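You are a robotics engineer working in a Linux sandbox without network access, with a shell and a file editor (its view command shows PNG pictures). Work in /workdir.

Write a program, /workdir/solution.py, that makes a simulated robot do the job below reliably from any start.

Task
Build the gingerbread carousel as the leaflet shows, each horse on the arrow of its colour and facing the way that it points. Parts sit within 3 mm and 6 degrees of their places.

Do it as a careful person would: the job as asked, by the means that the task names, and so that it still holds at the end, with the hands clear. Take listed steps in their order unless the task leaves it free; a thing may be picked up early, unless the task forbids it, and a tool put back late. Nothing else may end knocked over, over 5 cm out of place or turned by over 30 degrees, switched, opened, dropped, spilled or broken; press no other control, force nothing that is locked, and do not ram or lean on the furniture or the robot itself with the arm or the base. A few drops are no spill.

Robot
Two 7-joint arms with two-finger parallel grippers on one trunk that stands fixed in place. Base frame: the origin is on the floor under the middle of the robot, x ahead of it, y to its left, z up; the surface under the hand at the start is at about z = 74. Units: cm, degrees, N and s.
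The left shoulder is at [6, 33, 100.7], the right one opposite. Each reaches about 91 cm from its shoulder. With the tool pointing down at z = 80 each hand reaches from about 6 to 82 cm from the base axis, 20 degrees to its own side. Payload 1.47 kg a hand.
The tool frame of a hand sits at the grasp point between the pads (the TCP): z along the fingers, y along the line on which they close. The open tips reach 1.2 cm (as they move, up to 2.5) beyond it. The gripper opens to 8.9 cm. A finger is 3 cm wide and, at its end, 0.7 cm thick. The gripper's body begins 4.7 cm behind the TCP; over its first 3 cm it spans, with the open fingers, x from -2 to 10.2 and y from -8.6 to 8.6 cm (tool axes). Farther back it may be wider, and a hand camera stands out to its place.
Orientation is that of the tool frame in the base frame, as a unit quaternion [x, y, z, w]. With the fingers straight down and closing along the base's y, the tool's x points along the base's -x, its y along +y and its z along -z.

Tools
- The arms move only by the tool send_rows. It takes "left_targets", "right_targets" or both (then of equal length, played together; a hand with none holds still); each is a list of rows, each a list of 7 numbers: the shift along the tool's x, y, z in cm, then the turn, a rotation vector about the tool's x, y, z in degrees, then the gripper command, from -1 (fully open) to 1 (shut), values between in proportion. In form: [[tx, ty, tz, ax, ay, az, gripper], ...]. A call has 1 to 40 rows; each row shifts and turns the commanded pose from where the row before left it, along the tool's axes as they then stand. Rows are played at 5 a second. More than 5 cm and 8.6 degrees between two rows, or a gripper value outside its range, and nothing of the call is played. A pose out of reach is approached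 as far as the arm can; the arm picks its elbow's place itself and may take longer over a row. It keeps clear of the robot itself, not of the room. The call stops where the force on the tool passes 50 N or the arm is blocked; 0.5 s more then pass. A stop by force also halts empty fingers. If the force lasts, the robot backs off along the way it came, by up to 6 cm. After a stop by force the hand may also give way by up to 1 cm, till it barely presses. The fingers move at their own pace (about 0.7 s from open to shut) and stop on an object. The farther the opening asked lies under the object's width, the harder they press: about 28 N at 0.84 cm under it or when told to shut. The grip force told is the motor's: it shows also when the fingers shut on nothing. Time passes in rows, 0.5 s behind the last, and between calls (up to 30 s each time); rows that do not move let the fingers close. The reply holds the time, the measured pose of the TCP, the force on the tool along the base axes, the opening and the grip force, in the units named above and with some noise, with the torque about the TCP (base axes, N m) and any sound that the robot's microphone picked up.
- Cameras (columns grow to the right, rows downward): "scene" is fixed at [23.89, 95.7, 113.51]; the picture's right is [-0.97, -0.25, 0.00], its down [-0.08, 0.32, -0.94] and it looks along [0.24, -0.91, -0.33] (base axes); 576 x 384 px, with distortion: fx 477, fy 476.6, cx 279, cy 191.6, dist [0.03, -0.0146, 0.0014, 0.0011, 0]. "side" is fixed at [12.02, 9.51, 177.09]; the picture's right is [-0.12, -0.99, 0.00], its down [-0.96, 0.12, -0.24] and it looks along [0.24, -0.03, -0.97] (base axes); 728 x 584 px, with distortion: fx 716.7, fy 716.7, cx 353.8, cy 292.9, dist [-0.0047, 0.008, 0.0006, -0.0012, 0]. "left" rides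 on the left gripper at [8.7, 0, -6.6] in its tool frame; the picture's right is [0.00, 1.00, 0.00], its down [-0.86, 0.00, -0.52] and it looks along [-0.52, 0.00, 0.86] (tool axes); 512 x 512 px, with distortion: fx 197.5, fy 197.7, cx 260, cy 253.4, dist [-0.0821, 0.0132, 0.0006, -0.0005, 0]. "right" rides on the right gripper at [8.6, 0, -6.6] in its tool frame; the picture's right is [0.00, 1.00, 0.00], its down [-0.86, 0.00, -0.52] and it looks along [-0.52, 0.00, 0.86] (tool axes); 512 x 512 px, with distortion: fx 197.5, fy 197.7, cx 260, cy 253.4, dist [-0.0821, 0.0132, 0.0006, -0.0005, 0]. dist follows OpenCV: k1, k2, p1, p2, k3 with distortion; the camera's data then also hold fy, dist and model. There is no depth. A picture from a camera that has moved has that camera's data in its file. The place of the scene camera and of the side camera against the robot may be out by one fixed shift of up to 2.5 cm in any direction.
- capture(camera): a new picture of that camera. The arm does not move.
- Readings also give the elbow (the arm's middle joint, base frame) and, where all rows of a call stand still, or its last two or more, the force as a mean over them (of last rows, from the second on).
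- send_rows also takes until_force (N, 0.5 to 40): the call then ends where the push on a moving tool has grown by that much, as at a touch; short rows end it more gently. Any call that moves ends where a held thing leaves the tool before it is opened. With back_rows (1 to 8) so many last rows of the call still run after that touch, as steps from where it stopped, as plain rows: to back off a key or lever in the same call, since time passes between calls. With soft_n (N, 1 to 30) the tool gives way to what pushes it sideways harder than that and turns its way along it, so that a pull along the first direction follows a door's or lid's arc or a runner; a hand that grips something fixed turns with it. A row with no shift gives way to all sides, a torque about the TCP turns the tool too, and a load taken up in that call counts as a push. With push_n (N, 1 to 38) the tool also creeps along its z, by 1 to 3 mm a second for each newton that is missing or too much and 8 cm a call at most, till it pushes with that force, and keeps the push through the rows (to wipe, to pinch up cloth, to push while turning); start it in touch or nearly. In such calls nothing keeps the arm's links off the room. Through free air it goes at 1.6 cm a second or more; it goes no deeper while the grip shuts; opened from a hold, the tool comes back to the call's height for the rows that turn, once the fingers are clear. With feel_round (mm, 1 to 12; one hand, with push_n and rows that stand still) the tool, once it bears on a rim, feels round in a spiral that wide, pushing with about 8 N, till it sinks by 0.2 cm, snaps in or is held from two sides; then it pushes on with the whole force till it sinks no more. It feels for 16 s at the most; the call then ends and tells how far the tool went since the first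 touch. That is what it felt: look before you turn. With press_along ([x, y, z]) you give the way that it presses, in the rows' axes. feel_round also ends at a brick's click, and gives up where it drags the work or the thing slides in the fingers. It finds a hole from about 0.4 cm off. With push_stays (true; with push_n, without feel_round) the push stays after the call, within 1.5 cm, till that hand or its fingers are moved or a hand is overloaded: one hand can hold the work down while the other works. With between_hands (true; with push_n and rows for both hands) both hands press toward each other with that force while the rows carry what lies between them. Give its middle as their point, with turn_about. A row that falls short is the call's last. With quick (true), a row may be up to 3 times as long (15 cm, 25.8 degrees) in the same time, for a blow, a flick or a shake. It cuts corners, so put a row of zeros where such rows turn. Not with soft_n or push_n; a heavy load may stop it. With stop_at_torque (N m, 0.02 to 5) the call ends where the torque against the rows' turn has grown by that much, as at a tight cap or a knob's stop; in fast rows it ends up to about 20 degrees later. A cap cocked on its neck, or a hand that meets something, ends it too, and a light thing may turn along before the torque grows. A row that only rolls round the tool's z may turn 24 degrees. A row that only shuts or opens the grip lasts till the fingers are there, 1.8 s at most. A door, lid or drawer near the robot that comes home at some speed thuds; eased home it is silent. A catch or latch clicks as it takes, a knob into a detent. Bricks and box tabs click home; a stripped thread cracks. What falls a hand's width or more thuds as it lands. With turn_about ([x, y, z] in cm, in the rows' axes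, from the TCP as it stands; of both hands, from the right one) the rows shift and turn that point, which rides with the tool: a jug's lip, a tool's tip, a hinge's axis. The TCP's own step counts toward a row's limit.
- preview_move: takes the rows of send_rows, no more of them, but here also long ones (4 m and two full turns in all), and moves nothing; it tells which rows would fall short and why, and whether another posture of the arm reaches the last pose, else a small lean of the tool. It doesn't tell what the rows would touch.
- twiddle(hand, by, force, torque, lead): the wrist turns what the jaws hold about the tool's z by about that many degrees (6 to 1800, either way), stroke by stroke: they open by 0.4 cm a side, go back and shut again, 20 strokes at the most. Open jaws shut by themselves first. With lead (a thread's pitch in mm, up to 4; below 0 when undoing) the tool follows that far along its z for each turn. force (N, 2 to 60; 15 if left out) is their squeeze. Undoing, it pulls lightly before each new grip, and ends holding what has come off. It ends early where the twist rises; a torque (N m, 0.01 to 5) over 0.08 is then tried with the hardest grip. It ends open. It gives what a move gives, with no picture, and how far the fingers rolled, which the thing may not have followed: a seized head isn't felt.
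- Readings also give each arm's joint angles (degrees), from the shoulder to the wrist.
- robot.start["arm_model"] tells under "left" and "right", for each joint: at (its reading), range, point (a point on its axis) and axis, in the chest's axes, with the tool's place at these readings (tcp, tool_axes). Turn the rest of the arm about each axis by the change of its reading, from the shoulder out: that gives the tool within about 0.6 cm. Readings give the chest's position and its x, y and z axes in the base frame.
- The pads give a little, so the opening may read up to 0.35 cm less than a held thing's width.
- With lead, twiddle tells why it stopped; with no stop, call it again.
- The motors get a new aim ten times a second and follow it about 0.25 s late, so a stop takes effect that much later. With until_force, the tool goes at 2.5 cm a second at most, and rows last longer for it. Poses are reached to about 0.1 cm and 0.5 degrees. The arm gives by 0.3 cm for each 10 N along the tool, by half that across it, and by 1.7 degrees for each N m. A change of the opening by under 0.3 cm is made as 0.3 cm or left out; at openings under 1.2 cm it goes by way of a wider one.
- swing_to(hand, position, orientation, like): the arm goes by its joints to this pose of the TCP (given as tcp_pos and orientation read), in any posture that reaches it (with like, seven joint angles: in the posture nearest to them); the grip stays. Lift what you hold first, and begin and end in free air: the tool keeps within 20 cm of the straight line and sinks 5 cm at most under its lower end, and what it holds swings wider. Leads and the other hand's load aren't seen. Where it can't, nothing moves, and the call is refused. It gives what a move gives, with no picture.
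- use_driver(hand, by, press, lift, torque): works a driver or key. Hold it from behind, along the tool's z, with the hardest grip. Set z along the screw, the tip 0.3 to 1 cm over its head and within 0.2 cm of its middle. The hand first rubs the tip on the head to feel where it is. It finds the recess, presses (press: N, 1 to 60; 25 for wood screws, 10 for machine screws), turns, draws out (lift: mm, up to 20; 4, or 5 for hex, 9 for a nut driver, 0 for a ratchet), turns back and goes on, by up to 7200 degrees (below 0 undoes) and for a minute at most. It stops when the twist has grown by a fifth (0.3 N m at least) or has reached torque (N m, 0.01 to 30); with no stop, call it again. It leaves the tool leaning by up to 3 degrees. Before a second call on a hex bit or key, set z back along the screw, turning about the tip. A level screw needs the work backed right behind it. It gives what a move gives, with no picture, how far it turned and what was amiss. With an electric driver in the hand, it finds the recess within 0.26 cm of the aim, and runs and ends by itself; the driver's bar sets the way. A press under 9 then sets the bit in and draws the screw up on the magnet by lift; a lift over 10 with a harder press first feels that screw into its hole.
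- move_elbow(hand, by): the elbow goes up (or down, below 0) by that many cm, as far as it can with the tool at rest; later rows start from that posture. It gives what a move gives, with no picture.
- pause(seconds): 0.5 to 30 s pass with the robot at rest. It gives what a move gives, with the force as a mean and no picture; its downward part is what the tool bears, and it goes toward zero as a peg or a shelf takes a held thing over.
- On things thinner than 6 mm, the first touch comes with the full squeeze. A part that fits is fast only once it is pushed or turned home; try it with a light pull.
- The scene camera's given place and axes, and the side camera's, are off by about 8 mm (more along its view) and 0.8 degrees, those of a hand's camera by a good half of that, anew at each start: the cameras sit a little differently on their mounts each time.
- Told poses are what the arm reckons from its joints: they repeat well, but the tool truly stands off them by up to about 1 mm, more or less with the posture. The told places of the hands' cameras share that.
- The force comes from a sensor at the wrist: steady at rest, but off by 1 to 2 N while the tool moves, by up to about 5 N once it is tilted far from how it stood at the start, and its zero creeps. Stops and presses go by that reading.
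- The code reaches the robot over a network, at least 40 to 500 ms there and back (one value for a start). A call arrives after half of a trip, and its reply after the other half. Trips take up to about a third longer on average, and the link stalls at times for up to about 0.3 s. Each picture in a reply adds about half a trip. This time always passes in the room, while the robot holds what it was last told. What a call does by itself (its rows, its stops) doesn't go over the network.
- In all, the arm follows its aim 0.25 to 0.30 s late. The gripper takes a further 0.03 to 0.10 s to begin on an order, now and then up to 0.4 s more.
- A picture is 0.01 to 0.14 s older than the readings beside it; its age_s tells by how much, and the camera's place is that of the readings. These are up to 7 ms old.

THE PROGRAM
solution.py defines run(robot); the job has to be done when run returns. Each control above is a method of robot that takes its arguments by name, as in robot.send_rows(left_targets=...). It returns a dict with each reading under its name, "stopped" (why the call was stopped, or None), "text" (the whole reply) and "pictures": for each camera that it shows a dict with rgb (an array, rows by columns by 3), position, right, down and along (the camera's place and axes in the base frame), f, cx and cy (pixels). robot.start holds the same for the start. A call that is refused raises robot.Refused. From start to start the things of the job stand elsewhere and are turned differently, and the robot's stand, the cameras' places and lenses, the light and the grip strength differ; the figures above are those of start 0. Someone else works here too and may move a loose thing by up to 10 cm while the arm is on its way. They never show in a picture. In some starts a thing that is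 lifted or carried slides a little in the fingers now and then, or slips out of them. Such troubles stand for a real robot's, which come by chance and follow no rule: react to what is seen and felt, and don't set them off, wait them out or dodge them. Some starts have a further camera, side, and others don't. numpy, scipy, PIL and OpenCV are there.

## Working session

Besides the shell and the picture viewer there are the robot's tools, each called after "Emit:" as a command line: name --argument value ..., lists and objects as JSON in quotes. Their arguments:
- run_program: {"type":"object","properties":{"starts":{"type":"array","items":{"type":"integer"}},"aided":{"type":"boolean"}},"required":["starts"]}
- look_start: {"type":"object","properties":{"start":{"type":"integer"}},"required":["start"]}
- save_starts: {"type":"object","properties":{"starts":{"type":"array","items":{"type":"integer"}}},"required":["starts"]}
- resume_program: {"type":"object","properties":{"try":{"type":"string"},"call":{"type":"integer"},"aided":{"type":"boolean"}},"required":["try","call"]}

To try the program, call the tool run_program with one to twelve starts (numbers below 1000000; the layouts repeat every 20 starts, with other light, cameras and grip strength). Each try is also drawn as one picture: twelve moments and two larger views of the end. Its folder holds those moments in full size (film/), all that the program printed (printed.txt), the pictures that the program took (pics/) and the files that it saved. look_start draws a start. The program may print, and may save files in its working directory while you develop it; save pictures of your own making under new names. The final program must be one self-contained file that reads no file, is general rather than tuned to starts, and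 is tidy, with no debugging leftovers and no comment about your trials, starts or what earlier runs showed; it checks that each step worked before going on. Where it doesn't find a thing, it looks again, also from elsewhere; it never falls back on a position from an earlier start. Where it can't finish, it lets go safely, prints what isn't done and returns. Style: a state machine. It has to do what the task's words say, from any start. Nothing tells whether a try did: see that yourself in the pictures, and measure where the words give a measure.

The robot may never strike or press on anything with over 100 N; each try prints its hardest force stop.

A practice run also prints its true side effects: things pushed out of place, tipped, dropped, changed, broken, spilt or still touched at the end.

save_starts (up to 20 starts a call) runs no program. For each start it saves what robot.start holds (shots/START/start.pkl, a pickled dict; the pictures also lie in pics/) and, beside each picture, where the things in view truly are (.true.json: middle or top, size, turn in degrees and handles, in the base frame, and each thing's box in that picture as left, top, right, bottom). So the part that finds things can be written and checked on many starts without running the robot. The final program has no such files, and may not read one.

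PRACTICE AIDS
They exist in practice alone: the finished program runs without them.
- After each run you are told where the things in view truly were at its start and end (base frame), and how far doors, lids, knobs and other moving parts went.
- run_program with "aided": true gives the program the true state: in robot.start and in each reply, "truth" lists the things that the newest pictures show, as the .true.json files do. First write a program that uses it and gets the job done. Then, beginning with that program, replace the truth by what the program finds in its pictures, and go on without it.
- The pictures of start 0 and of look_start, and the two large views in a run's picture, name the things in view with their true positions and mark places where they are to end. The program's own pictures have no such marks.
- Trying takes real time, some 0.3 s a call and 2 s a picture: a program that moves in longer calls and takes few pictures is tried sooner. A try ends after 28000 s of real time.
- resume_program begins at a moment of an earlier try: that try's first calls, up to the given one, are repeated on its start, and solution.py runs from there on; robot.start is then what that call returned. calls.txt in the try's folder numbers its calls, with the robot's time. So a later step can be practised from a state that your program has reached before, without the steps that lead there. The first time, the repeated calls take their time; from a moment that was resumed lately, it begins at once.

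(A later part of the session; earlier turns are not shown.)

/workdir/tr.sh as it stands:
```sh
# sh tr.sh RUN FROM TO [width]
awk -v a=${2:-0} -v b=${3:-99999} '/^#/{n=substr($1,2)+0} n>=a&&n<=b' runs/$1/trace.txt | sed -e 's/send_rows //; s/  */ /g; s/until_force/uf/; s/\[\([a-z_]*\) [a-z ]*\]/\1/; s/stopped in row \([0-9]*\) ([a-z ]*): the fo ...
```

Emit:
run_program --starts '[102,116,119,120,121,122,123,124,125,126,127,128]'

```text
start 102: the program ran to its end; ended at 1287 s after 511 calls; force stops 0; side effects: none; picture: runs/048_start102/film.png
truly, at the start (base frame, cm): gingerbread base middle [48.6, 12.7, 76.9], turned -90.0 degrees; pink gingerbread horse middle [51.8, -20.5, 79.0], turned -180.0 degrees; blue gingerbread horse middle [51.7, -4.9, 79.0], turned 0.0 degrees; green gingerbread horse middle [51.8, -25.7, 79.0], turned 0.0 degrees; yellow gingerbread horse middle [51.7, -10.1, 79.0], turned -180.0 degrees; purple gingerbread horse middle [51.8, -15.3, 79.0], turned 0.0 degrees; wafer column middle [34.1, 29.1, 80.8], turned -90.0 degrees; candy stick middle [37.2, -9.0, 82.6], turned -90.0 degrees; gumdrop middle [31.9, 23.0, 76.5], turned -90.0 degrees; candy stick middle [37.2, -13.6, 82.6], turned -90.0 degrees; gumdrop middle [31.9, 17.8, 76.5], turned -90.0 degrees; candy stick middle [37.3, -18.2, 82.6], turned -90.0 degrees; gumdrop middle [31.9, 12.6, 76.5], turned -90.0 degrees; candy stick middle [37.3, -22.8, 82.6], turned -90.0 degrees; gumdrop middle [32.0, 7.4, 76.5], turned -90.0 degrees; candy stick middle [37.3, -27.4, 82.6], turned -90.0 degrees
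truly, at the end (base frame, cm): gingerbread base middle [48.6, 12.7, 76.9], turned -90.0 degrees; pink gingerbread horse middle [42.3, 12.7, 79.8], turned -90.0 degrees; blue gingerbread horse middle [46.7, 6.6, 79.8], turned -17.0 degrees; green gingerbread horse middle [53.8, 8.9, 79.8], turned 54.0 degrees; yellow gingerbread horse middle [53.8, 16.4, 79.8], turned 126.0 degrees; purple gingerbread horse middle [46.6, 18.7, 79.8], turned -162.0 degrees; wafer column middle [48.6, 12.6, 82.2], turned -105.0 degrees; candy stick middle [51.1, 5.3, 82.6], turned -59.0 degrees; gumdrop middle [42.4, 8.0, 88.3], turned -136.0 degrees; candy stick middle [42.4, 8.1, 82.6], turned -60.0 degrees; gumdrop middle [51.0, 20.1, 88.3], turned 3.0 degrees; candy stick middle [56.5, 12.7, 82.6], turned -60.0 degrees; gumdrop middle [56.4, 12.7, 88.3], turned 75.0 degrees; candy stick middle [51.0, 20.1, 82.6], turned -91.0 degrees; gumdrop middle [42.1, 17.3, 88.3], turned -49.0 degrees; candy stick middle [42.2, 17.3, 82.6], turned -44.0 degrees
The carousel is built.
real 1913 s

start 116: the program ran to its end; ended at 864 s after 451 calls; force stops 0; side effects: none; picture: runs/048_start116/film.png
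truly, at the start (base frame, cm): gingerbread base middle [42.7, 6.1, 76.9], turned -89.0 degrees; pink gingerbread horse middle [46.1, -27.1, 79.0], turned -179.0 degrees; blue gingerbread horse middle [45.9, -11.5, 79.0], turned 1.0 degrees; green gingerbread horse middle [46.2, -32.3, 79.0], turned 1.0 degrees; yellow gingerbread horse middle [46.0, -16.7, 79.0], turned -179.0 degrees; purple gingerbread horse middle [46.0, -21.9, 79.0], turned 1.0 degrees; wafer column middle [28.0, 22.4, 80.8], turned -89.0 degrees; candy stick middle [31.5, -15.6, 82.6], turned -89.0 degrees; gumdrop middle [25.9, 16.3, 76.5], turned -89.0 degrees; candy stick middle [31.5, -20.2, 82.6], turned -89.0 degrees; gumdrop middle [25.9, 11.1, 76.5], turned -89.0 degrees; candy stick middle [31.6, -24.8, 82.6], turned -89.0 degrees; gumdrop middle [26.0, 5.9, 76.5], turned -89.0 degrees; candy stick middle [31.6, -29.4, 82.6], turned -89.0 degrees; gumdrop middle [26.1, 0.7, 76.5], turned -89.0 degrees; candy stick middle [31.7, -34.0, 82.6], turned -89.0 degrees
truly, at the end (base frame, cm): gingerbread base middle [42.7, 6.1, 76.9], turned -89.0 degrees; pink gingerbread horse middle [36.3, 6.0, 79.8], turned -89.0 degrees; blue gingerbread horse middle [40.8, 0.0, 79.8], turned -17.0 degrees; green gingerbread horse middle [48.0, 2.4, 79.8], turned 55.0 degrees; yellow gingerbread horse middle [47.8, 9.9, 79.8], turned 127.0 degrees; purple gingerbread horse middle [40.6, 12.2, 79.8], turned -160.0 degrees; wafer column middle [42.7, 6.1, 82.2], turned -89.0 degrees; candy stick middle [45.0, 13.5, 82.6], turned -59.0 degrees; gumdrop middle [45.2, -1.3, 88.3], turned -62.0 degrees; candy stick middle [36.3, 10.6, 82.6], turned -75.0 degrees; gumdrop middle [36.3, 10.6, 88.3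], turned -14.0 degrees; candy stick middle [50.5, 6.2, 82.6], turned -89.0 degrees; gumdrop middle [50.4, 6.2, 88.3], turned 61.0 degrees; candy stick middle [36.5, 1.4, 82.6], turned -89.0 degrees; gumdrop middle [45.0, 13.6, 88.3], turned -47.0 degrees; candy stick middle [45.2, -1.3, 82.6], turned -44.0 degrees
The carousel is built.
real 1416 s

start 119: the program ran to its end; ended at 954 s after 449 calls; force stops 0; side effects: none; picture: runs/048_start119/film.png
truly, at the start (base frame, cm): gingerbread base middle [43.4, -7.1, 76.9], turned -90.0 degrees; pink gingerbread horse middle [46.3, -40.3, 79.0], turned 180.0 degrees; blue gingerbread horse middle [46.3, -24.7, 79.0], turned 0.0 degrees; green gingerbread horse middle [46.3, -45.5, 79.0], turned 0.0 degrees; yellow gingerbread horse middle [46.3, -29.9, 79.0], turned 180.0 degrees; purple gingerbread horse middle [46.3, -35.1, 79.0], turned 0.0 degrees; wafer column middle [28.9, 9.5, 80.8], turned -90.0 degrees; candy stick middle [31.8, -28.6, 82.6], turned -90.0 degrees; gumdrop middle [26.7, 3.4, 76.5], turned -90.0 degrees; candy stick middle [31.8, -33.2, 82.6], turned -90.0 degrees; gumdrop middle [26.7, -1.8, 76.5], turned -90.0 degrees; candy stick middle [31.8, -37.8, 82.6], turned -90.0 degrees; gumdrop middle [26.7, -7.0, 76.5], turned -90.0 degrees; candy stick middle [31.8, -42.4, 82.6], turned -90.0 degrees; gumdrop middle [26.6, -12.2, 76.5], turned -90.0 degrees; candy stick middle [31.8, -47.0, 82.6], turned -90.0 degrees
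truly, at the end (base frame, cm): gingerbread base middle [43.4, -7.1, 76.9], turned -90.0 degrees; pink gingerbread horse middle [37.0, -7.0, 79.8], turned -89.0 degrees; blue gingerbread horse middle [41.3, -13.1, 79.8], turned -18.0 degrees; green gingerbread horse middle [48.5, -10.8, 79.8], turned 54.0 degrees; yellow gingerbread horse middle [48.5, -3.3, 79.8], turned 126.0 degrees; purple gingerbread horse middle [41.4, -0.9, 79.8], turned -162.0 degrees; wafer column middle [43.4, -7.1, 82.2], turned -119.0 degrees; candy stick middle [45.8, 0.4, 82.6], turned -90.0 degrees; gumdrop middle [36.8, -11.8, 88.3], turned -122.0 degrees; candy stick middle [37.0, -2.5, 82.6], turned 0.0 degrees; gumdrop middle [37.0, -2.4, 88.3], turned -118.0 degrees; candy stick middle [51.2, -7.1, 82.6], turned -15.0 degrees; gumdrop middle [51.2, -7.0, 88.3], turned 120.0 degrees; candy stick middle [37.0, -11.7, 82.6], turned -14.0 degrees; gumdrop middle [45.8, 0.4, 88.3], turned -135.0 degrees; candy stick middle [45.8, -14.5, 82.6], turned -30.0 degrees
The carousel is built.
real 1502 s

start 120: the program ran to its end; ended at 882 s after 457 calls; force stops 0; side effects: none; picture: runs/048_start120/film.png
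truly, at the start (base frame, cm): gingerbread base middle [48.2, 13.0, 76.9], turned -90.0 degrees; pink gingerbread horse middle [51.2, -20.2, 79.0], turned 180.0 degrees; blue gingerbread horse middle [51.2, -4.6, 79.0], turned 0.0 degrees; green gingerbread horse middle [51.2, -25.4, 79.0], turned 0.0 degrees; yellow gingerbread horse middle [51.2, -9.8, 79.0], turned 180.0 degrees; purple gingerbread horse middle [51.2, -15.0, 79.0], turned 0.0 degrees; wafer column middle [33.7, 29.5, 80.8], turned -90.0 degrees; candy stick middle [36.7, -8.6, 82.6], turned -90.0 degrees; gumdrop middle [31.5, 23.4, 76.5], turned -90.0 degrees; candy stick middle [36.7, -13.2, 82.6], turned -90.0 degrees; gumdrop middle [31.5, 18.2, 76.5], turned -90.0 degrees; candy stick middle [36.7, -17.8, 82.6], turned -90.0 degrees; gumdrop middle [31.5, 13.0, 76.5], turned -90.0 degrees; candy stick middle [36.7, -22.4, 82.6], turned -90.0 degrees; gumdrop middle [31.5, 7.8, 76.5], turned -90.0 degrees; candy stick middle [36.7, -27.0, 82.6], turned -90.0 degrees
truly, at the end (base frame, cm): gingerbread base middle [48.2, 13.0, 76.9], turned -90.0 degrees; pink gingerbread horse middle [41.8, 13.0, 79.8], turned -90.0 degrees; blue gingerbread horse middle [46.2, 6.9, 79.8], turned -18.0 degrees; green gingerbread horse middle [53.4, 9.2, 79.8], turned 54.0 degrees; purple gingerbread horse middle [46.3, 19.1, 79.8], turned -162.0 degrees; wafer column middle [48.2, 13.0, 82.2], turned -120.0 degrees; candy stick middle [50.6, 20.4, 82.6], turned -45.0 degrees; gumdrop middle [41.9, 8.4, 88.3], turned -137.0 degrees; candy stick middle [41.9, 17.6, 82.6], turned -60.0 degrees; gumdrop middle [50.6, 20.4, 88.3], turned 1.0 degrees; candy stick middle [56.0, 13.0, 82.6], turned -45.0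 degrees; gumdrop middle [56.0, 13.0, 88.3], turned 75.0 degrees; candy stick middle [41.9, 8.4, 82.6], turned -90.0 degrees; gumdrop middle [41.9, 17.7, 88.3], turned -47.0 degrees; candy stick middle [50.6, 5.6, 82.6], turned -60.0 degrees; gumdrop middle [50.6, 5.6, 88.3], turned -75.0 degrees
The carousel is built.
real 1408 s

start 121: the program ran to its end; ended at 1145 s after 501 calls; force stops 0; side effects: none; picture: runs/048_start121/film.png
truly, at the start (base frame, cm): gingerbread base middle [48.6, 1.4, 76.9], turned -90.0 degrees; pink gingerbread horse middle [51.8, -31.8, 79.0], turned -180.0 degrees; blue gingerbread horse middle [51.7, -16.2, 79.0], turned 0.0 degrees; green gingerbread horse middle [51.8, -37.0, 79.0], turned 0.0 degrees; yellow gingerbread horse middle [51.7, -21.4, 79.0], turned -180.0 degrees; purple gingerbread horse middle [51.7, -26.6, 79.0], turned 0.0 degrees; wafer column middle [33.9, 17.8, 80.8], turned -90.0 degrees; candy stick middle [37.2, -20.3, 82.6], turned -90.0 degrees; gumdrop middle [31.8, 11.7, 76.5], turned -90.0 degrees; candy stick middle [37.2, -24.9, 82.6], turned -90.0 degrees; gumdrop middle [31.8, 6.5, 76.5], turned -90.0 degrees; candy stick middle [37.3, -29.5, 82.6], turned -90.0 degrees; gumdrop middle [31.9, 1.3, 76.5], turned -90.0 degrees; candy stick middle [37.3, -34.1, 82.6], turned -90.0 degrees; gumdrop middle [31.9, -3.9, 76.5], turned -90.0 degrees; candy stick middle [37.3, -38.7, 82.6], turned -90.0 degrees
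truly, at the end (base frame, cm): gingerbread base middle [48.6, 1.4, 76.9], turned -90.0 degrees; pink gingerbread horse middle [42.1, 1.4, 79.8], turned -89.0 degrees; blue gingerbread horse middle [46.7, -4.7, 79.8], turned -18.0 degrees; green gingerbread horse middle [53.8, -2.3, 79.8], turned 54.0 degrees; yellow gingerbread horse middle [53.7, 5.2, 79.8], turned 127.0 degrees; purple gingerbread horse middle [46.6, 7.5, 79.8], turned -161.0 degrees; wafer column middle [48.5, 1.4, 82.2], turned -104.0 degrees; candy stick middle [50.9, 8.8, 82.6], turned -90.0 degrees; gumdrop middle [51.1, -6.0, 88.3], turned -120.0 degrees; candy stick middle [42.3, 5.9, 82.6], turned -89.0 degrees; gumdrop middle [42.3, 5.8, 88.3], turned -10.0 degrees; candy stick middle [56.4, 1.5, 82.6], turned -105.0 degrees; gumdrop middle [56.4, 1.4, 88.3], turned 60.0 degrees; candy stick middle [42.3, -3.2, 82.6], turned 0.0 degrees; gumdrop middle [50.9, 8.9, 88.3], turned -50.0 degrees; candy stick middle [51.0, -6.0, 82.6], turned -45.0 degrees
The carousel is built.
real 1770 s

start 122: the program ran to its end; ended at 1135 s after 524 calls; force stops 0; side effects: none; picture: runs/048_start122/film.png
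truly, at the start (base frame, cm): gingerbread base middle [48.6, 12.7, 76.9], turned -90.0 degrees; pink gingerbread horse middle [51.8, -20.5, 79.0], turned -180.0 degrees; blue gingerbread horse middle [51.7, -4.9, 79.0], turned 0.0 degrees; green gingerbread horse middle [51.8, -25.7, 79.0], turned 0.0 degrees; yellow gingerbread horse middle [51.7, -10.1, 79.0], turned -180.0 degrees; purple gingerbread horse middle [51.8, -15.3, 79.0], turned 0.0 degrees; wafer column middle [34.1, 29.1, 80.8], turned -90.0 degrees; candy stick middle [37.2, -9.0, 82.6], turned -90.0 degrees; gumdrop middle [31.9, 23.0, 76.5], turned -90.0 degrees; candy stick middle [37.2, -13.6, 82.6], turned -90.0 degrees; gumdrop middle [31.9, 17.8, 76.5], turned -90.0 degrees; candy stick middle [37.3, -18.2, 82.6], turned -90.0 degrees; gumdrop middle [31.9, 12.6, 76.5], turned -90.0 degrees; candy stick middle [37.3, -22.8, 82.6], turned -90.0 degrees; gumdrop middle [32.0, 7.4, 76.5], turned -90.0 degrees; candy stick middle [37.3, -27.4, 82.6], turned -90.0 degrees
truly, at the end (base frame, cm): gingerbread base middle [48.6, 12.7, 76.9], turned -90.0 degrees; pink gingerbread horse middle [42.2, 12.6, 79.8], turned -91.0 degrees; blue gingerbread horse middle [46.7, 6.6, 79.8], turned -18.0 degrees; green gingerbread horse middle [53.8, 8.9, 79.8], turned 54.0 degrees; yellow gingerbread horse middle [53.8, 16.4, 79.8], turned 127.0 degrees; purple gingerbread horse middle [46.7, 18.7, 79.8], turned -162.0 degrees; wafer column middle [48.6, 12.7, 82.2], turned -119.0 degrees; candy stick middle [51.0, 20.1, 82.6], turned -45.0 degrees; gumdrop middle [51.2, 5.3, 88.3], turned -137.0 degrees; candy stick middle [42.3, 17.2, 82.6], turned -57.0 degrees; gumdrop middle [42.4, 17.3,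 88.3], turned -10.0 degrees; candy stick middle [56.4, 12.7, 82.6], turned -45.0 degrees; gumdrop middle [56.4, 12.7, 88.3], turned 76.0 degrees; candy stick middle [42.3, 8.1, 82.6], turned -90.0 degrees; gumdrop middle [51.1, 20.1, 88.3], turned -32.0 degrees; candy stick middle [51.1, 5.3, 82.6], turned -60.0 degrees
The carousel is built.
real 1854 s

start 123: the program ran to its end; ended at 912 s after 468 calls; force stops 0; side effects: none; picture: runs/048_start123/film.png
truly, at the start (base frame, cm): gingerbread base middle [43.3, 17.2, 76.9], turned -91.0 degrees; pink gingerbread horse middle [45.9, -16.0, 79.0], turned 179.0 degrees; blue gingerbread horse middle [46.1, -0.4, 79.0], turned -1.0 degrees; green gingerbread horse middle [45.8, -21.2, 79.0], turned -1.0 degrees; yellow gingerbread horse middle [46.0, -5.6, 79.0], turned 179.0 degrees; purple gingerbread horse middle [46.0, -10.8, 79.0], turned -1.0 degrees; wafer column middle [29.0, 33.9, 80.8], turned -91.0 degrees; candy stick middle [31.5, -4.3, 82.6], turned -91.0 degrees; gumdrop middle [26.7, 27.8, 76.5], turned -91.0 degrees; candy stick middle [31.5, -8.9, 82.6], turned -91.0 degrees; gumdrop middle [26.7, 22.6, 76.5], turned -91.0 degrees; candy stick middle [31.4, -13.5, 82.6], turned -91.0 degrees; gumdrop middle [26.6, 17.4, 76.5], turned -91.0 degrees; candy stick middle [31.4, -18.1, 82.6], turned -91.0 degrees; gumdrop middle [26.5, 12.2, 76.5], turned -91.0 degrees; candy stick middle [31.3, -22.7, 82.6], turned -91.0 degrees
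truly, at the end (base frame, cm): gingerbread base middle [43.3, 17.2, 76.9], turned -91.0 degrees; pink gingerbread horse middle [36.9, 17.3, 79.8], turned -91.0 degrees; blue gingerbread horse middle [41.3, 11.1, 79.8], turned -18.0 degrees; green gingerbread horse middle [48.4, 13.4, 79.8], turned 53.0 degrees; yellow gingerbread horse middle [48.5, 20.9, 79.8], turned 125.0 degrees; purple gingerbread horse middle [41.4, 23.3, 79.8], turned -162.0 degrees; wafer column middle [43.2, 17.2, 82.2], turned -105.0 degrees; candy stick middle [45.8, 24.6, 82.6], turned -60.0 degrees; gumdrop middle [37.0, 12.6, 88.3], turned -138.0 degrees; candy stick middle [37.0, 21.8, 82.6], turned -46.0 degrees; gumdrop middle [45.8, 24.5, 88.3], turned 0.0 degrees; candy stick middle [51.1, 17.1, 82.6], turned -47.0 degrees; gumdrop middle [51.2, 17.0, 88.3], turned 74.0 degrees; candy stick middle [36.9, 12.7, 82.6], turned -76.0 degrees; gumdrop middle [37.0, 21.9, 88.3], turned -32.0 degrees; candy stick middle [45.6, 9.7, 82.6], turned -61.0 degrees
The carousel is built.
real 1474 s

start 124: the program ran to its end; ended at 970 s after 470 calls; force stops 0; side effects: none; picture: runs/048_start124/film.png
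truly, at the start (base frame, cm): gingerbread base middle [53.7, 2.9, 76.9], turned -90.0 degrees; pink gingerbread horse middle [56.9, -30.3, 79.0], turned -180.0 degrees; blue gingerbread horse middle [56.8, -14.7, 79.0], turned 0.0 degrees; green gingerbread horse middle [56.9, -35.5, 79.0], turned 0.0 degrees; yellow gingerbread horse middle [56.8, -19.9, 79.0], turned -180.0 degrees; purple gingerbread horse middle [56.8, -25.1, 79.0], turned 0.0 degrees; wafer column middle [39.1, 19.3, 80.8], turned -90.0 degrees; candy stick middle [42.3, -18.8, 82.6], turned -90.0 degrees; gumdrop middle [37.0, 13.2, 76.5], turned -90.0 degrees; candy stick middle [42.3, -23.4, 82.6], turned -90.0 degrees; gumdrop middle [37.0, 8.0, 76.5], turned -90.0 degrees; candy stick middle [42.4, -28.0, 82.6], turned -90.0 degrees; gumdrop middle [37.0, 2.8, 76.5], turned -90.0 degrees; candy stick middle [42.4, -32.6, 82.6], turned -90.0 degrees; gumdrop middle [37.0, -2.4, 76.5], turned -90.0 degrees; candy stick middle [42.4, -37.2, 82.6], turned -90.0 degrees
truly, at the end (base frame, cm): gingerbread base middle [53.7, 2.9, 76.9], turned -90.0 degrees; pink gingerbread horse middle [47.3, 2.8, 79.8], turned -89.0 degrees; blue gingerbread horse middle [51.8, -3.3, 79.8], turned -17.0 degrees; green gingerbread horse middle [58.9, -0.9, 79.8], turned 54.0 degrees; yellow gingerbread horse middle [58.9, 6.7, 79.8], turned 126.0 degrees; purple gingerbread horse middle [51.7, 9.0, 79.8], turned -161.0 degrees; wafer column middle [53.7, 2.9, 82.2], turned -90.0 degrees; candy stick middle [56.1, 10.3, 82.6], turned -60.0 degrees; gumdrop middle [56.2, -4.6, 88.3], turned -121.0 degrees; candy stick middle [47.4, 7.4, 82.6], turned -90.0 degrees; gumdrop middle [56.1, 10.4, 88.3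], turned -13.0 degrees; candy stick middle [61.5, 2.9, 82.6], turned -105.0 degrees; gumdrop middle [61.6, 2.8, 88.3], turned 61.0 degrees; candy stick middle [47.4, -1.8, 82.6], turned -90.0 degrees; gumdrop middle [47.3, 7.4, 88.3], turned -46.0 degrees; candy stick middle [56.1, -4.5, 82.6], turned -59.0 degrees
The carousel is built.
real 1589 s

start 125: the program ran to its end; ended at 889 s after 455 calls; force stops 0; side effects: none; picture: runs/048_start125/film.png
truly, at the start (base frame, cm): gingerbread base middle [48.5, 10.4, 76.9], turned -91.0 degrees; pink gingerbread horse middle [51.1, -22.8, 79.0], turned 179.0 degrees; blue gingerbread horse middle [51.3, -7.2, 79.0], turned -1.0 degrees; green gingerbread horse middle [51.1, -28.0, 79.0], turned -1.0 degrees; yellow gingerbread horse middle [51.2, -12.4, 79.0], turned 179.0 degrees; purple gingerbread horse middle [51.2, -17.6, 79.0], turned -1.0 degrees; wafer column middle [34.1, 27.0, 80.8], turned -91.0 degrees; candy stick middle [36.8, -11.1, 82.6], turned -91.0 degrees; gumdrop middle [31.9, 20.9, 76.5], turned -91.0 degrees; candy stick middle [36.7, -15.7, 82.6], turned -91.0 degrees; gumdrop middle [31.8, 15.7, 76.5], turned -91.0 degrees; candy stick middle [36.7, -20.3, 82.6], turned -91.0 degrees; gumdrop middle [31.8, 10.5, 76.5], turned -91.0 degrees; candy stick middle [36.6, -24.9, 82.6], turned -91.0 degrees; gumdrop middle [31.7, 5.3, 76.5], turned -91.0 degrees; candy stick middle [36.6, -29.5, 82.6], turned -91.0 degrees
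truly, at the end (base frame, cm): gingerbread base middle [48.5, 10.4, 76.9], turned -91.0 degrees; pink gingerbread horse middle [42.1, 10.5, 79.8], turned -90.0 degrees; blue gingerbread horse middle [46.5, 4.3, 79.8], turned -18.0 degrees; green gingerbread horse middle [53.6, 6.5, 79.8], turned 53.0 degrees; yellow gingerbread horse middle [53.7, 14.1, 79.8], turned 125.0 degrees; purple gingerbread horse middle [46.6, 16.5, 79.8], turned -162.0 degrees; wafer column middle [48.4, 10.4, 82.2], turned -106.0 degrees; candy stick middle [50.9, 17.8, 82.6], turned -46.0 degrees; gumdrop middle [50.8, 3.0, 88.3], turned -137.0 degrees; candy stick middle [42.2, 15.0, 82.6], turned -61.0 degrees; gumdrop middle [42.3, 15.0, 88.3], turned -14.0 degrees; candy stick middle [56.2, 10.3, 82.6], turned -61.0 degrees; gumdrop middle [56.3, 10.3, 88.3], turned 59.0 degrees; candy stick middle [42.1, 5.9, 82.6], turned -91.0 degrees; gumdrop middle [50.9, 17.8, 88.3], turned -45.0 degrees; candy stick middle [50.8, 3.0, 82.6], turned -46.0 degrees
The carousel is built.
real 1472 s

start 126: the program ran to its end; ended at 1018 s after 459 calls; force stops 0; side effects: none; picture: runs/048_start126/film.png
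truly, at the start (base frame, cm): gingerbread base middle [48.5, 7.9, 76.9], turned -90.0 degrees; pink gingerbread horse middle [51.5, -25.3, 79.0], turned -180.0 degrees; blue gingerbread horse middle [51.5, -9.7, 79.0], turned 0.0 degrees; green gingerbread horse middle [51.5, -30.5, 79.0], turned 0.0 degrees; yellow gingerbread horse middle [51.5, -14.9, 79.0], turned -180.0 degrees; purple gingerbread horse middle [51.5, -20.1, 79.0], turned 0.0 degrees; wafer column middle [34.0, 24.4, 80.8], turned -90.0 degrees; candy stick middle [37.0, -13.7, 82.6], turned -90.0 degrees; gumdrop middle [31.8, 18.3, 76.5], turned -90.0 degrees; candy stick middle [37.0, -18.3, 82.6], turned -90.0 degrees; gumdrop middle [31.8, 13.1, 76.5], turned -90.0 degrees; candy stick middle [37.0, -22.9, 82.6], turned -90.0 degrees; gumdrop middle [31.8, 7.9, 76.5], turned -90.0 degrees; candy stick middle [37.0, -27.5, 82.6], turned -90.0 degrees; gumdrop middle [31.8, 2.7, 76.5], turned -90.0 degrees; candy stick middle [37.0, -32.1, 82.6], turned -90.0 degrees
truly, at the end (base frame, cm): gingerbread base middle [48.5, 7.9, 76.9], turned -90.0 degrees; pink gingerbread horse middle [42.1, 8.0, 79.8], turned -90.0 degrees; blue gingerbread horse middle [46.5, 1.8, 79.8], turned -17.0 degrees; green gingerbread horse middle [53.7, 4.2, 79.8], turned 54.0 degrees; yellow gingerbread horse middle [53.7, 11.7, 79.8], turned 127.0 degrees; purple gingerbread horse middle [46.5, 14.0, 79.8], turned -161.0 degrees; wafer column middle [48.5, 7.9, 82.2], turned -105.0 degrees; candy stick middle [50.9, 15.4, 82.6], turned -45.0 degrees; gumdrop middle [51.0, 0.4, 88.3], turned -137.0 degrees; candy stick middle [42.2, 12.5, 82.6], turned -90.0 degrees; gumdrop middle [42.1, 12.5, 88.3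], turned 41.0 degrees; candy stick middle [56.3, 7.9, 82.6], turned -90.0 degrees; gumdrop middle [56.4, 7.9, 88.3], turned 60.0 degrees; candy stick middle [42.2, 3.3, 82.6], turned -90.0 degrees; gumdrop middle [50.9, 15.3, 88.3], turned -31.0 degrees; candy stick middle [50.9, 0.5, 82.6], turned -60.0 degrees
The carousel is built.
real 1625 s

start 127: the program ran to its end; ended at 1079 s after 480 calls; force stops 0; side effects: none; picture: runs/048_start127/film.png
truly, at the start (base frame, cm): gingerbread base middle [48.1, 4.8, 76.9], turned -89.0 degrees; pink gingerbread horse middle [51.7, -28.4, 79.0], turned -179.0 degrees; blue gingerbread horse middle [51.4, -12.8, 79.0], turned 1.0 degrees; green gingerbread horse middle [51.8, -33.6, 79.0], turned 1.0 degrees; yellow gingerbread horse middle [51.5, -18.0, 79.0], turned -179.0 degrees; purple gingerbread horse middle [51.6, -23.2, 79.0], turned 1.0 degrees; wafer column middle [33.4, 21.0, 80.8], turned -89.0 degrees; candy stick middle [37.0, -17.0, 82.6], turned -89.0 degrees; gumdrop middle [31.3, 14.9, 76.5], turned -89.0 degrees; candy stick middle [37.1, -21.6, 82.6], turned -89.0 degrees; gumdrop middle [31.4, 9.7, 76.5], turned -89.0 degrees; candy stick middle [37.2, -26.2, 82.6], turned -89.0 degrees; gumdrop middle [31.5, 4.5, 76.5], turned -89.0 degrees; candy stick middle [37.2, -30.8, 82.6], turned -89.0 degrees; gumdrop middle [31.5, -0.7, 76.5], turned -89.0 degrees; candy stick middle [37.3, -35.4, 82.6], turned -89.0 degrees
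truly, at the end (base frame, cm): gingerbread base middle [48.1, 4.8, 76.9], turned -89.0 degrees; pink gingerbread horse middle [41.7, 4.7, 79.8], turned -89.0 degrees; blue gingerbread horse middle [46.3, -1.3, 79.8], turned -17.0 degrees; green gingerbread horse middle [53.4, 1.1, 79.8], turned 55.0 degrees; yellow gingerbread horse middle [53.3, 8.6, 79.8], turned 127.0 degrees; purple gingerbread horse middle [46.1, 10.8, 79.8], turned -162.0 degrees; wafer column middle [48.2, 4.8, 82.2], turned -88.0 degrees; candy stick middle [50.4, 12.3, 82.6], turned -58.0 degrees; gumdrop middle [41.9, 0.1, 88.3], turned -61.0 degrees; candy stick middle [41.8, 9.2, 82.6], turned -90.0 degrees; gumdrop middle [50.3, 12.3, 88.3], turned -12.0 degrees; candy stick middle [55.9, 4.9, 82.6], turned -105.0 degrees; gumdrop middle [55.9, 4.9, 88.3], turned 61.0 degrees; candy stick middle [41.9, 0.1, 82.6], turned -90.0 degrees; gumdrop middle [41.8, 9.2, 88.3], turned -45.0 degrees; candy stick middle [50.7, -2.6, 82.6], turned -58.0 degrees
The carousel is built.
real 1656 s

start 128: the program ran to its end; ended at 1064 s after 493 calls; force stops 0; side effects: none; picture: runs/048_start128/film.png
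truly, at the start (base frame, cm): gingerbread base middle [43.4, 2.8, 76.9], turned -91.0 degrees; pink gingerbread horse middle [46.0, -30.5, 79.0], turned 179.0 degrees; blue gingerbread horse middle [46.1, -14.9, 79.0], turned -1.0 degrees; green gingerbread horse middle [45.9, -35.7, 79.0], turned -1.0 degrees; yellow gingerbread horse middle [46.1, -20.1, 79.0], turned 179.0 degrees; purple gingerbread horse middle [46.0, -25.3, 79.0], turned -1.0 degrees; wafer column middle [29.1, 19.5, 80.8], turned -91.0 degrees; candy stick middle [31.6, -18.7, 82.6], turned -91.0 degrees; gumdrop middle [26.8, 13.4, 76.5], turned -91.0 degrees; candy stick middle [31.5, -23.3, 82.6], turned -91.0 degrees; gumdrop middle [26.7, 8.2, 76.5], turned -91.0 degrees; candy stick middle [31.5, -27.9, 82.6], turned -91.0 degrees; gumdrop middle [26.7, 3.0, 76.5], turned -91.0 degrees; candy stick middle [31.4, -32.5, 82.6], turned -91.0 degrees; gumdrop middle [26.6, -2.2, 76.5], turned -91.0 degrees; candy stick middle [31.4, -37.1, 82.6], turned -91.0 degrees
truly, at the end (base frame, cm): gingerbread base middle [43.4, 2.8, 76.9], turned -91.0 degrees; pink gingerbread horse middle [36.9, 2.9, 79.8], turned -91.0 degrees; blue gingerbread horse middle [41.3, -3.3, 79.8], turned -19.0 degrees; green gingerbread horse middle [48.5, -1.0, 79.8], turned 53.0 degrees; yellow gingerbread horse middle [48.6, 6.4, 79.8], turned 125.0 degrees; purple gingerbread horse middle [41.4, 8.9, 79.8], turned -163.0 degrees; wafer column middle [43.3, 2.8, 82.2], turned -105.0 degrees; candy stick middle [45.8, 10.2, 82.6], turned -62.0 degrees; gumdrop middle [45.7, -4.8, 88.3], turned -62.0 degrees; candy stick middle [37.1, 7.4, 82.6], turned -76.0 degrees; gumdrop middle [45.8, 10.1, 88.3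], turned -13.0 degrees; candy stick middle [51.2, 2.7, 82.6], turned -90.0 degrees; gumdrop middle [51.2, 2.7, 88.3], turned 59.0 degrees; candy stick middle [37.0, -1.7, 82.6], turned -89.0 degrees; gumdrop middle [37.1, 7.4, 88.3], turned -63.0 degrees; candy stick middle [45.7, -4.7, 82.6], turned -45.0 degrees
The carousel is built.
real 1740 s
```

```bash
cd /workdir; cat ends.py; python ends.py 048; cat sm.sh; for s in 102 116 119 120 121 122 123 124 125 126 127 128; do echo "--- $s"; grep -E '^== (back_out|lost|search|inspect|put_off|plan_righting|approach .* -> choose|take .* -> choose|carry .* -> carry|line_up .* -> (carry|lost|line_up))' runs/048_start$s/trace.txt | cut -c1-70; done
```

```text
import sys,glob,json,numpy as np,cv2
from PIL import Image
from util import save,grid
ims=[]
for d in sorted(glob.glob(f'runs/{sys.argv[1]}_start*'),key=lambda d:int(d.split('start')[1])):
    a=np.array(Image.open(sorted(glob.glob(d+'/film/*.png'))[-1]).convert('RGB')); h,w=a.shape[:2]
    r=a.astype(int); g=((r[...,1]>r[...,0]+25)&(r[...,1]>r[...,2]+15)); g[:,:int(.25*w)]=0; g[:int(.25*h)]=0
    ys,xs=np.nonzero(g); cx,cy=int(np.median(xs)),int(np.median(ys))+int(.04*h); s=int(.21*h)
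    a=cv2.resize(a[max(cy-s,0):cy+s,max(cx-s,0):cx+s],(270,270),interpolation=cv2.INTER_CUBIC)
    b=np.array(Image.open(sorted(glob.glob(d+'/pics/*.png'))[-1]).convert('RGB'))[100:400,106:406]
    im=np.hstack([a,cv2.resize(b,(270,270),interpolation=cv2.INTER_AREA)]); cv2.putText(im,d.split('start')[1],(3,18),0,.7,(255,0,0),2); ims.append(im)
save('ends',grid(ims,3))
# sh sm.sh RUN : unusual events of a run
python - "$1" <<'P'
import re,sys
L=open(f'/workdir/runs/{sys.argv[1]}/trace.txt').read().split('\n')
usual={'find_base':'calibrate_cameras','calibrate_cameras':'choose','choose':'approach','approach':'take','take':'carry','carry':'line_up','line_up':'enter','enter':'sink','sink':'release','release':'check','check':'choose'}
g0=None;last=[]
for i,l in enumerate(L):
    if l.startswith('=='):
        a=l.split()[1]; b=l.split('-> ')[1].split()[0]
        m=re.search(r'grasp \[(.*?)\] tilt ([\d.]+)',l); odd=usual.get(a)!=b or (a=='choose' and 'lean 0' not in l)
        if m:
            g=[float(x) for x in m[1].split()]+[float(m[2])]
            if a!='take' and g0 and (max(abs(x-y) for x,y in zip(g[:3],g0))>.25 or abs(g[3]-g0[3])>2.5): odd=True
            g0=g
        if odd: print(re.sub(' +',' ',l)[:135])
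        if a=='check' and re.search('roof|cone|star',l): print('   ',re.sub(' +',' ',L[i-1])[:140])
    elif 'MISHAP' in l or 'heard' in l or ('stopped' in l and not re.search(r'\[(enter|sink)',l)) or 'Error' in l or 'DROPPED' in l: print(re.sub(' +',' ',l)[:190])
P
--- 102
== search blue horse -> choose n 55 cpu 2.4 [('yellow horse', ([2.9, -
== search gumdrop -> inspect n 381 cpu 13.6 [('gumdrop', ([-6.3, 4.6],
== inspect gumdrop -> choose n 393 cpu 11.5 mid [41.883 17.392 89.001]
== approach cone -> choose n 466 cpu 0.7 
== approach cone -> choose n 469 cpu 0.9 
--- 116
--- 119
--- 120
== back_out cone -> carry n 421 cpu 0.0 
--- 121
== search gumdrop -> inspect n 371 cpu 12.5 [('gumdrop', ([-6.3, 4.6],
== inspect gumdrop -> choose n 383 cpu 12.0 mid [41.958  6.027 88.918]
--- 122
== back_out green horse -> carry n 150 cpu 0.0 
== search gumdrop -> inspect n 382 cpu 15.5 [('gumdrop', ([-6.2, 4.7],
== inspect gumdrop -> choose n 394 cpu 12.0 mid [42.005 17.492 89.006]
== plan_righting gumdrop -> pick_up n 394 cpu 1.8 left pick [42.053 17
--- 123
--- 124
== back_out purple horse -> carry n 87 cpu 0.0 
== back_out purple horse -> carry n 96 cpu 0.0 
--- 125
--- 126
== approach gumdrop -> choose n 346 cpu 0.4 
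== approach gumdrop -> choose n 349 cpu 0.5 
--- 127
== take gumdrop -> choose n 344 cpu 0.0 
--- 128
== back_out pink horse -> carry n 110 cpu 0.0 
== back_out pink horse -> carry n 121 cpu 0.0 
== back_out cone -> carry n 459 cpu 0.0 
```

View /workdir/v/ends.png

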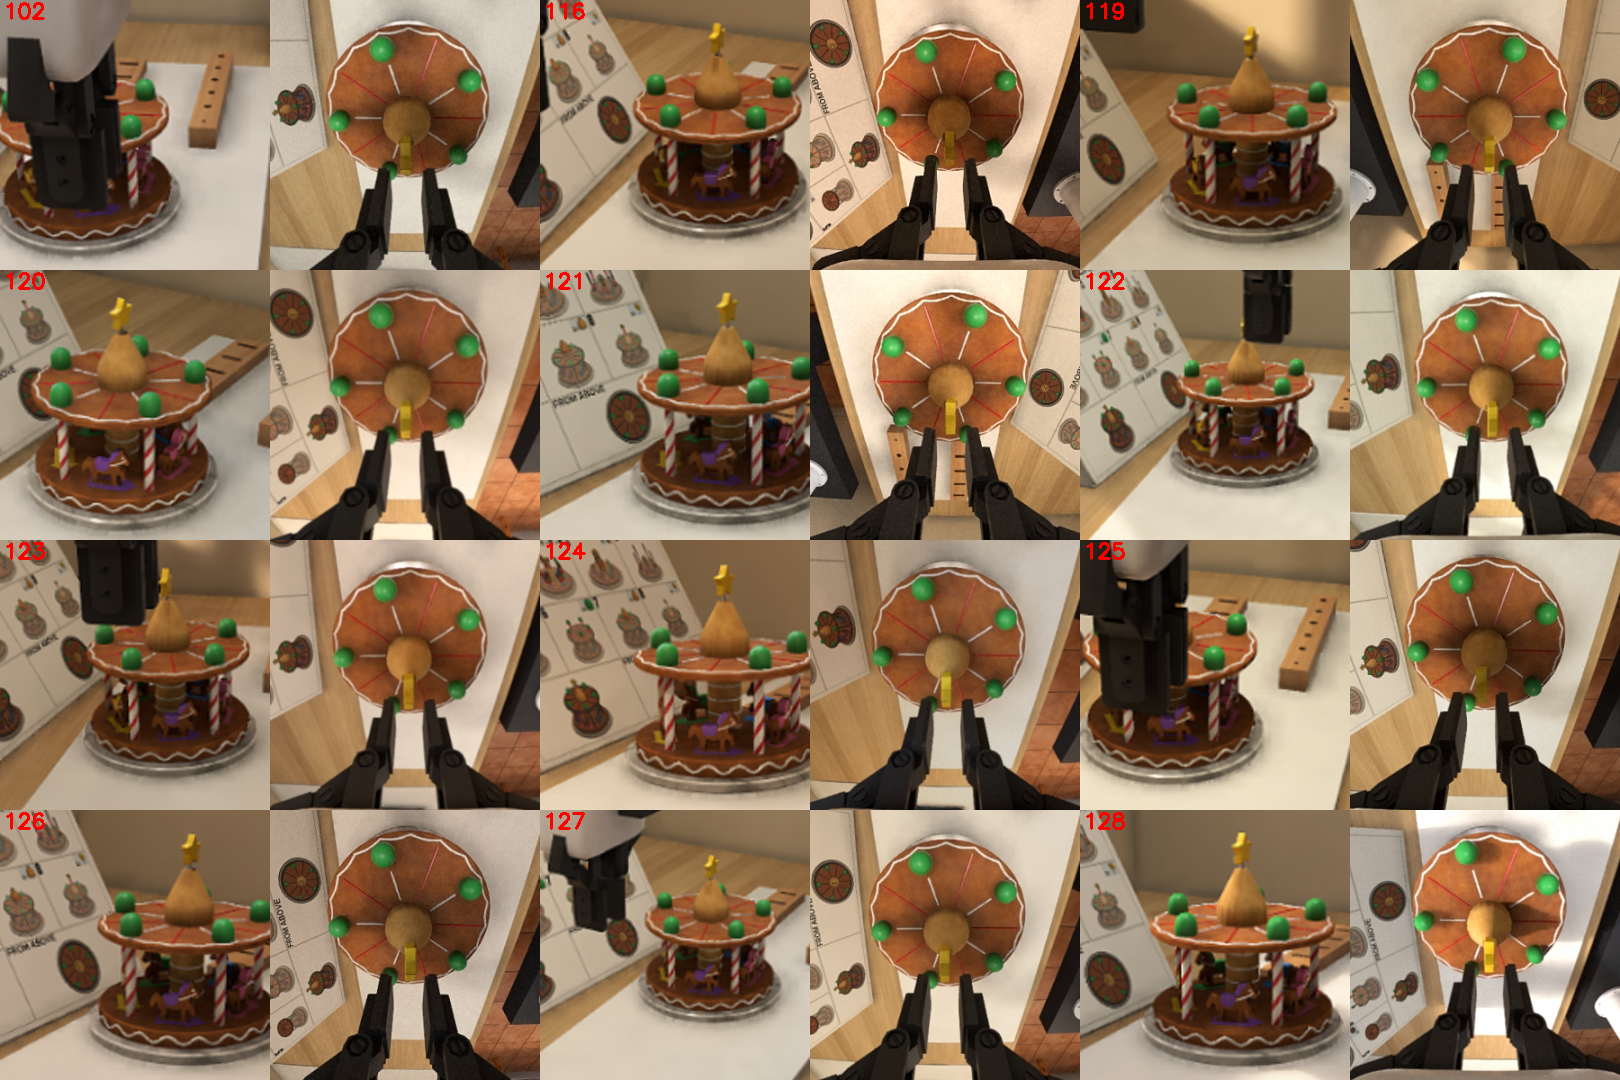

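```bash
cd /workdir; grep -B3 '== check yellow horse' runs/048_start120/trace.txt | cut -c1-170 | sed 's/  */ /g'; echo; sh tr.sh 048_start121 345 363 170; echo ......;  sh tr.sh 048_start122 356 374 170
```

```text
== release yellow horse -> check n 65 cpu 0.0 
 fit base sup 0.96 n 740 [ 0.024 0.004 0.047 -0.062 0.091 -0.005 -0.015] rel [0.024 0.004 0.047] yaw -0.0 tilt 0.1
 fit horse sup 0.68 n 110 [ 0.016 0.018 -0.03 0.1 0.488 0.333 -0.005] rel [ 5.175 3.766 -1.596] yaw 126.3 tilt 0.5
== check yellow horse -> choose n 66 cpu 0.9 

#345 t790.0 approach left 5 [31.76, 6.39, 92.88] e(-0.02 -0.08 0.00) F[-0.5, 0.1, 0.7] o3.54 g0.0 
#346 t795.9 approach left 25 {'uf': 6} [31.75, 6.42, 81.11] e(-0.03 -0.05 -0.01) F[-0.7, 0.0, 0.8] o3.54 g0.1 
 fit gumdrop sup 0.97 n 76 [ 0.051 0.018 -0.001 0. 0. -0.335 -0.027] rel [-16.677 5.177 -3.007] yaw -0.5 tilt 0.0
 fit gumdrop sup 0.95 n 111 [ 0.036 -0.001 0.029 0. 0. -0.662 -0.027] rel [-16.692 5.158 -2.977] yaw -0.8 tilt 0.0
== approach gumdrop -> take n 347 cpu 0.6 
#348 t799.3 take left 8 {'uf': 4} [31.87, 6.44, 78.11] e(0.05 -0.02 0.00) F[-0.7, 0.0, 1.0] o3.54 g0.0 
#349 t800.8 take left 1 [31.86, 6.44, 78.11] e(0.04 -0.02 0.00) F[-0.7, -0.1, 0.9] o2.21 g0.1 
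#350 t802.5 take left 2 [31.86, 6.44, 78.11] e(0.04 -0.02 0.00) F[-0.7, 0.0, 0.9] o2.18 g0.7 
#351 t804.2 take left 2 [31.86, 6.44, 78.1] e(0.04 -0.02 -0.01) F[-0.8, 0.0, 0.8] o2.18 g0.2 
#352 t805.8 take left 2 [31.86, 6.44, 78.11] e(0.04 -0.02 0.00) F[-0.7, 0.0, 1.0] o2.18 g2.2 
== take gumdrop -> carry n 352 cpu 0.0 grasp [-0.016 0.002 2.751] tilt 0.1
#353 t811.1 carry left 22 [42.31, 5.87, 93.62] e(0.09 -0.08 -0.02) F[-0.6, -0.1, 0.6] o2.18 g2.6 
#354 t812.4 carry left 2 {'uf': 3} [42.28, 5.87, 93.63] e(0.06 -0.08 -0.01) F[-0.6, -0.1, 0.7] o2.18 g1.7 
== carry gumdrop -> line_up n 354 cpu 0.0 
 fit gumdrop sup 0.85 n 58 [-0.015 0.009 -0.048 -0.027 0.01 -0.071 -0.027] rel [-6.268 4.507 12.59 ] yaw 74.2 tilt 0.2
 fit gumdrop sup 0.85 n 58 [-0.015 0.009 -0.048 -0.027 0.01 -0.071 -0.027] rel [-6.268 4.507 12.59 ] yaw 74.2 tilt 0.2
 fit gumdrop sup 0.82 n 58 [-0.04 0.011 -0.022 -0.02 -0.024 -0.103 -0.023] rel [-6.291 4.52 12.565] yaw 74.2 tilt 0.2
 fit roof sup 0.93 n 1622 [-0.013 0.011 -0.09 -0.086 0.157 0.048 -0.008] rel [ 0.012 -0.006 7.91 ] yaw 0.2 tilt 0.2
 fit stick sup 0.67 n 18 [0.219 0.14 0.004 0. 0. 0.003 0.018] rel [-6.552 4.689 -1.676] yaw 123.4 tilt 0.2
== line_up gumdrop -> enter n 355 cpu 0.8 grasp [-0.056 0.013 2.729] tilt 0.1
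#356 t816.2 enter left 8 {'uf': 2.5} [41.99, 6.0, 91.52] e(0.02 -0.03 -0.02) m(0.01 -0.03 0.48) F[-0.4, 0.0, 0.6] o2.18 g2.7 
#357 t817.7 enter left 3 {'uf': 2.5} [42.01, 6.01, 91.31] e(0.05 -0.05 -0.04) m(0.03 -0.02 0.27) F[-0.3, 0.1, 0.7] o2.18 g2.1 
#358 t821.3 enter left 14 {'uf': 2.5} [42.01, 6.04, 90.44] e(0.05 -0.02 -0.04) m(0.03 0.01 -0.60) F[-0.5, 0.1, 0.9] o2.11 g1.7 
 fit gumdrop sup 0.76 n 53 [-0.012 0.021 -0.031 0.048 0.014 -0.002 -0.033] rel [-6.541 4.687 9.506] yaw 74.2 tilt 0.2
 fit gumdrop sup 0.74 n 53 [-0.015 0.023 -0.127 0.044 0.005 -0.002 -0.032] rel [-6.545 4.687 9.502] yaw 74.2 tilt 0.2
 fit gumdrop sup 0.79 n 54 [-0.084 0.019 -0.055 0.029 -0.128 0.023 -0.021] rel [-6.605 4.726 9.43 ] yaw 74.1 tilt 0.4
== enter gumdrop -> sink n 359 cpu 0.9 miss [-0.053 0.037 -0.54 ] grasp [-0.143 0.032 2.674] tilt 0.2
#360 t824.9 sink left 8 {'uf': 2.5} [41.91, 6.05, 90.03] e(-0.05 -0.01 0.16) m(-0.15 0.05 -0.95) F[-0.5, 0.2, 0.7] o2.11 g1.6 STOP7  
#361 t826.4 sink left 3 {'uf': 2.5} [42.01, 6.02, 89.99] e(0.05 -0.04 0.12) m(-0.05 0.02 -0.99) F[-0.4, 0.2, 1.9] o2.11 g1.1 
== sink gumdrop -> release n 361 cpu 0.0 miss [-0.022 0.009 -0.992]
#362 t827.7 release left 1 [41.99, 6.04, 89.95] e(0.03 -0.02 0.08) F[-0.5, 0.0, 0.8] o3.54 g0.0 
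#363 t829.6 release left 5 [41.96, 5.99, 93.58] e(0.00 -0.07 0.08) F[-0.7, 0.1, 0.5] o3.54 g0.1 
== release gumdrop -> check n 363 cpu 0.0 
 fit roof sup 0.94 n 1532 [ 0.022 -0.016 -0.091 -0.074 0.188 -0.014 -0.009] rel [ 0.048 -0.033 7.909] yaw 0.1 tilt 0.2
 fit gumdrop sup 0.29 n 74 [-0.005 0.023 0.018 -0.012 -0.097 -0.034 -0.019] rel [-6.307 4.573 8.792] yaw 74.1 tilt 0.2
== check gumdrop -> search n 364 cpu 1.3 
......
#356 t767.8 approach swing_to left 0 [33.7, 24.54, 96.92] e(-17.34 4.36 0.01) F[-0.3, -0.5, 0.7] o3.44 g0.0 
 fit gumdrop sup 1.00 n 34 [ 0.005 -0.014 -0. 0. 0. 0.058 -0.025] rel [-16.721 5.182 -2.999] yaw -0.3 tilt 0.0
#358 t770.1 approach left 5 [31.91, 17.83, 92.93] e(0.01 -0.01 0.02) F[-0.2, 0.1, 0.9] o3.44 g0.0 
#359 t775.9 approach left 25 {'uf': 6} [31.87, 17.83, 81.19] e(-0.03 -0.01 0.03) F[-0.1, -0.2, 1.1] o3.44 g0.0 
 fit gumdrop sup 0.96 n 72 [-0.01 -0.048 -0.002 0. 0. 0.51 -0.037] rel [-16.731 5.134 -3.001] yaw 0.2 tilt 0.0
 fit gumdrop sup 0.97 n 105 [ 0.001 -0.005 -0.059 0. 0. 1.509 -0.031] rel [-16.72 5.178 -3.058] yaw 1.2 tilt 0.0
== approach gumdrop -> take n 360 cpu 0.6 
#361 t778.9 take left 8 {'uf': 4} [31.92, 17.82, 78.06] e(0.02 -0.02 0.00) F[0.1, -0.2, 0.7] o3.44 g0.0 
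#362 t780.1 take left 1 [31.92, 17.82, 78.06] e(0.02 -0.02 0.00) F[0.1, -0.1, 0.8] o2.24 g0.0 
#363 t781.6 take left 2 [31.92, 17.82, 78.06] e(0.02 -0.02 0.00) F[0.2, 0.0, 0.6] o2.16 g0.0 
#364 t783.2 take left 2 [31.92, 17.82, 78.06] e(0.02 -0.02 0.00) F[0.2, -0.1, 1.0] o2.16 g2.4 
== take gumdrop -> carry n 364 cpu 0.0 grasp [-0.021 0. 2.751] tilt 0.2
#365 t788.6 carry left 23 [42.31, 17.24, 93.66] e(-0.02 -0.04 -0.01) F[0.0, 0.1, 0.6] o2.16 g1.8 
#366 t789.8 carry left 2 {'uf': 3} [42.31, 17.24, 93.68] e(-0.02 -0.04 0.01) F[0.1, 0.1, 0.6] o2.16 g2.5 
== carry gumdrop -> line_up n 366 cpu 0.0 
 fit gumdrop sup 0.79 n 54 [-0.009 0.017 -0.062 0.02 -0. 0.036 -0.016] rel [-6.34 4.531 12.624] yaw 76.2 tilt 0.1
 fit gumdrop sup 0.79 n 54 [-0.009 0.017 -0.062 0.02 -0. 0.036 -0.016] rel [-6.34 4.531 12.624] yaw 76.2 tilt 0.1
 fit gumdrop sup 0.82 n 55 [-0.042 0.019 -0.024 0.015 -0.058 0.079 -0.012] rel [-6.371 4.546 12.586] yaw 76.1 tilt 0.1
 fit roof sup 0.92 n 1536 [-0.05 -0.036 -0.071 -0.043 0.075 0.017 -0.004] rel [-0.067 -0.052 7.929] yaw -0.2 tilt 0.1
 fit stick sup 0.79 n 19 [ 0.322 -0.024 0.004 0. 0. 0.001 0.011] rel [-6.585 4.756 -1.661] yaw 152.0 tilt 0.1
== line_up gumdrop -> enter n 367 cpu 1.0 grasp [-0.065 0.019 2.727] tilt 0.2
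#368 t793.4 enter left 8 {'uf': 2.5} [41.96, 17.38, 91.59] e(-0.07 -0.03 0.01) m(-0.07 -0.02 0.51) F[-0.1, 0.0, 0.7] o2.16 g2.5 
#369 t794.8 enter left 3 {'uf': 2.5} [42.06, 17.42, 91.4] e(-0.03 -0.01 0.03) m(0.03 0.02 0.32) F[0.0, -0.2, 0.2] o2.16 g2.3 
#370 t798.5 enter left 15 {'uf': 2.5} [42.05, 17.4, 90.36] e(-0.04 -0.03 -0.09) m(0.02 -0.00 -0.72) F[-0.2, 0.3, 1.0] o2.12 g1.4 
 fit gumdrop sup 0.75 n 53 [-0.024 -0.015 0.008 0.014 0.078 -0.077 -0.054] rel [-6.58 4.775 9.458] yaw 76.2 tilt 0.0
 fit gumdrop sup 0.75 n 53 [-0.031 -0.014 -0.184 0.019 0.065 -0.076 -0.052] rel [-6.586 4.779 9.45 ] yaw 76.2 tilt 0.1
 fit gumdrop sup 0.71 n 50 [-0.126 -0.032 -0.071 -0.015 -0.083 0.015 -0.044] rel [-6.663 4.843 9.337] yaw 76.1 tilt 0.2
== enter gumdrop -> sink n 371 cpu 0.9 miss [-0.078 0.087 -0.647] grasp [-0.193 -0.012 2.656] tilt 0.3
#372 t801.9 sink left 7 {'uf': 2.5} [42.05, 17.37, 89.95] e(-0.04 -0.06 0.01) m(-0.08 0.06 -1.06) F[-0.1, -0.4, 2.0] o2.12 g1.1 
== sink gumdrop -> release n 372 cpu 0.0 miss [-0.078 0.057 -1.057]
#373 t803.1 release left 1 [42.05, 17.37, 89.94] e(-0.04 -0.06 -0.00) F[0.0, -0.3, 0.8] o3.52 g0.0 
#374 t804.6 release left 4 [42.03, 17.4, 93.45] e(-0.06 -0.03 -0.03) F[-0.4, 0.0, 0.9] o3.52 g0.1 
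== release gumdrop -> check n 374 cpu 0.0 
 fit roof sup 0.92 n 1500 [ 0.005 0.016 -0.073 -0.074 0.076 -0.041 -0.002] rel [-0.012 0.001 7.927] yaw -0.2 tilt 0.1
 fit gumdrop sup 0.28 n 70 [ 0.051 0.014 0.05 0.002 0.074 0.092 -0.011] rel [-6.302 4.66 8.83 ] yaw 76.2 tilt 0.2
== check gumdrop -> search n 375 cpu 1.3 
```

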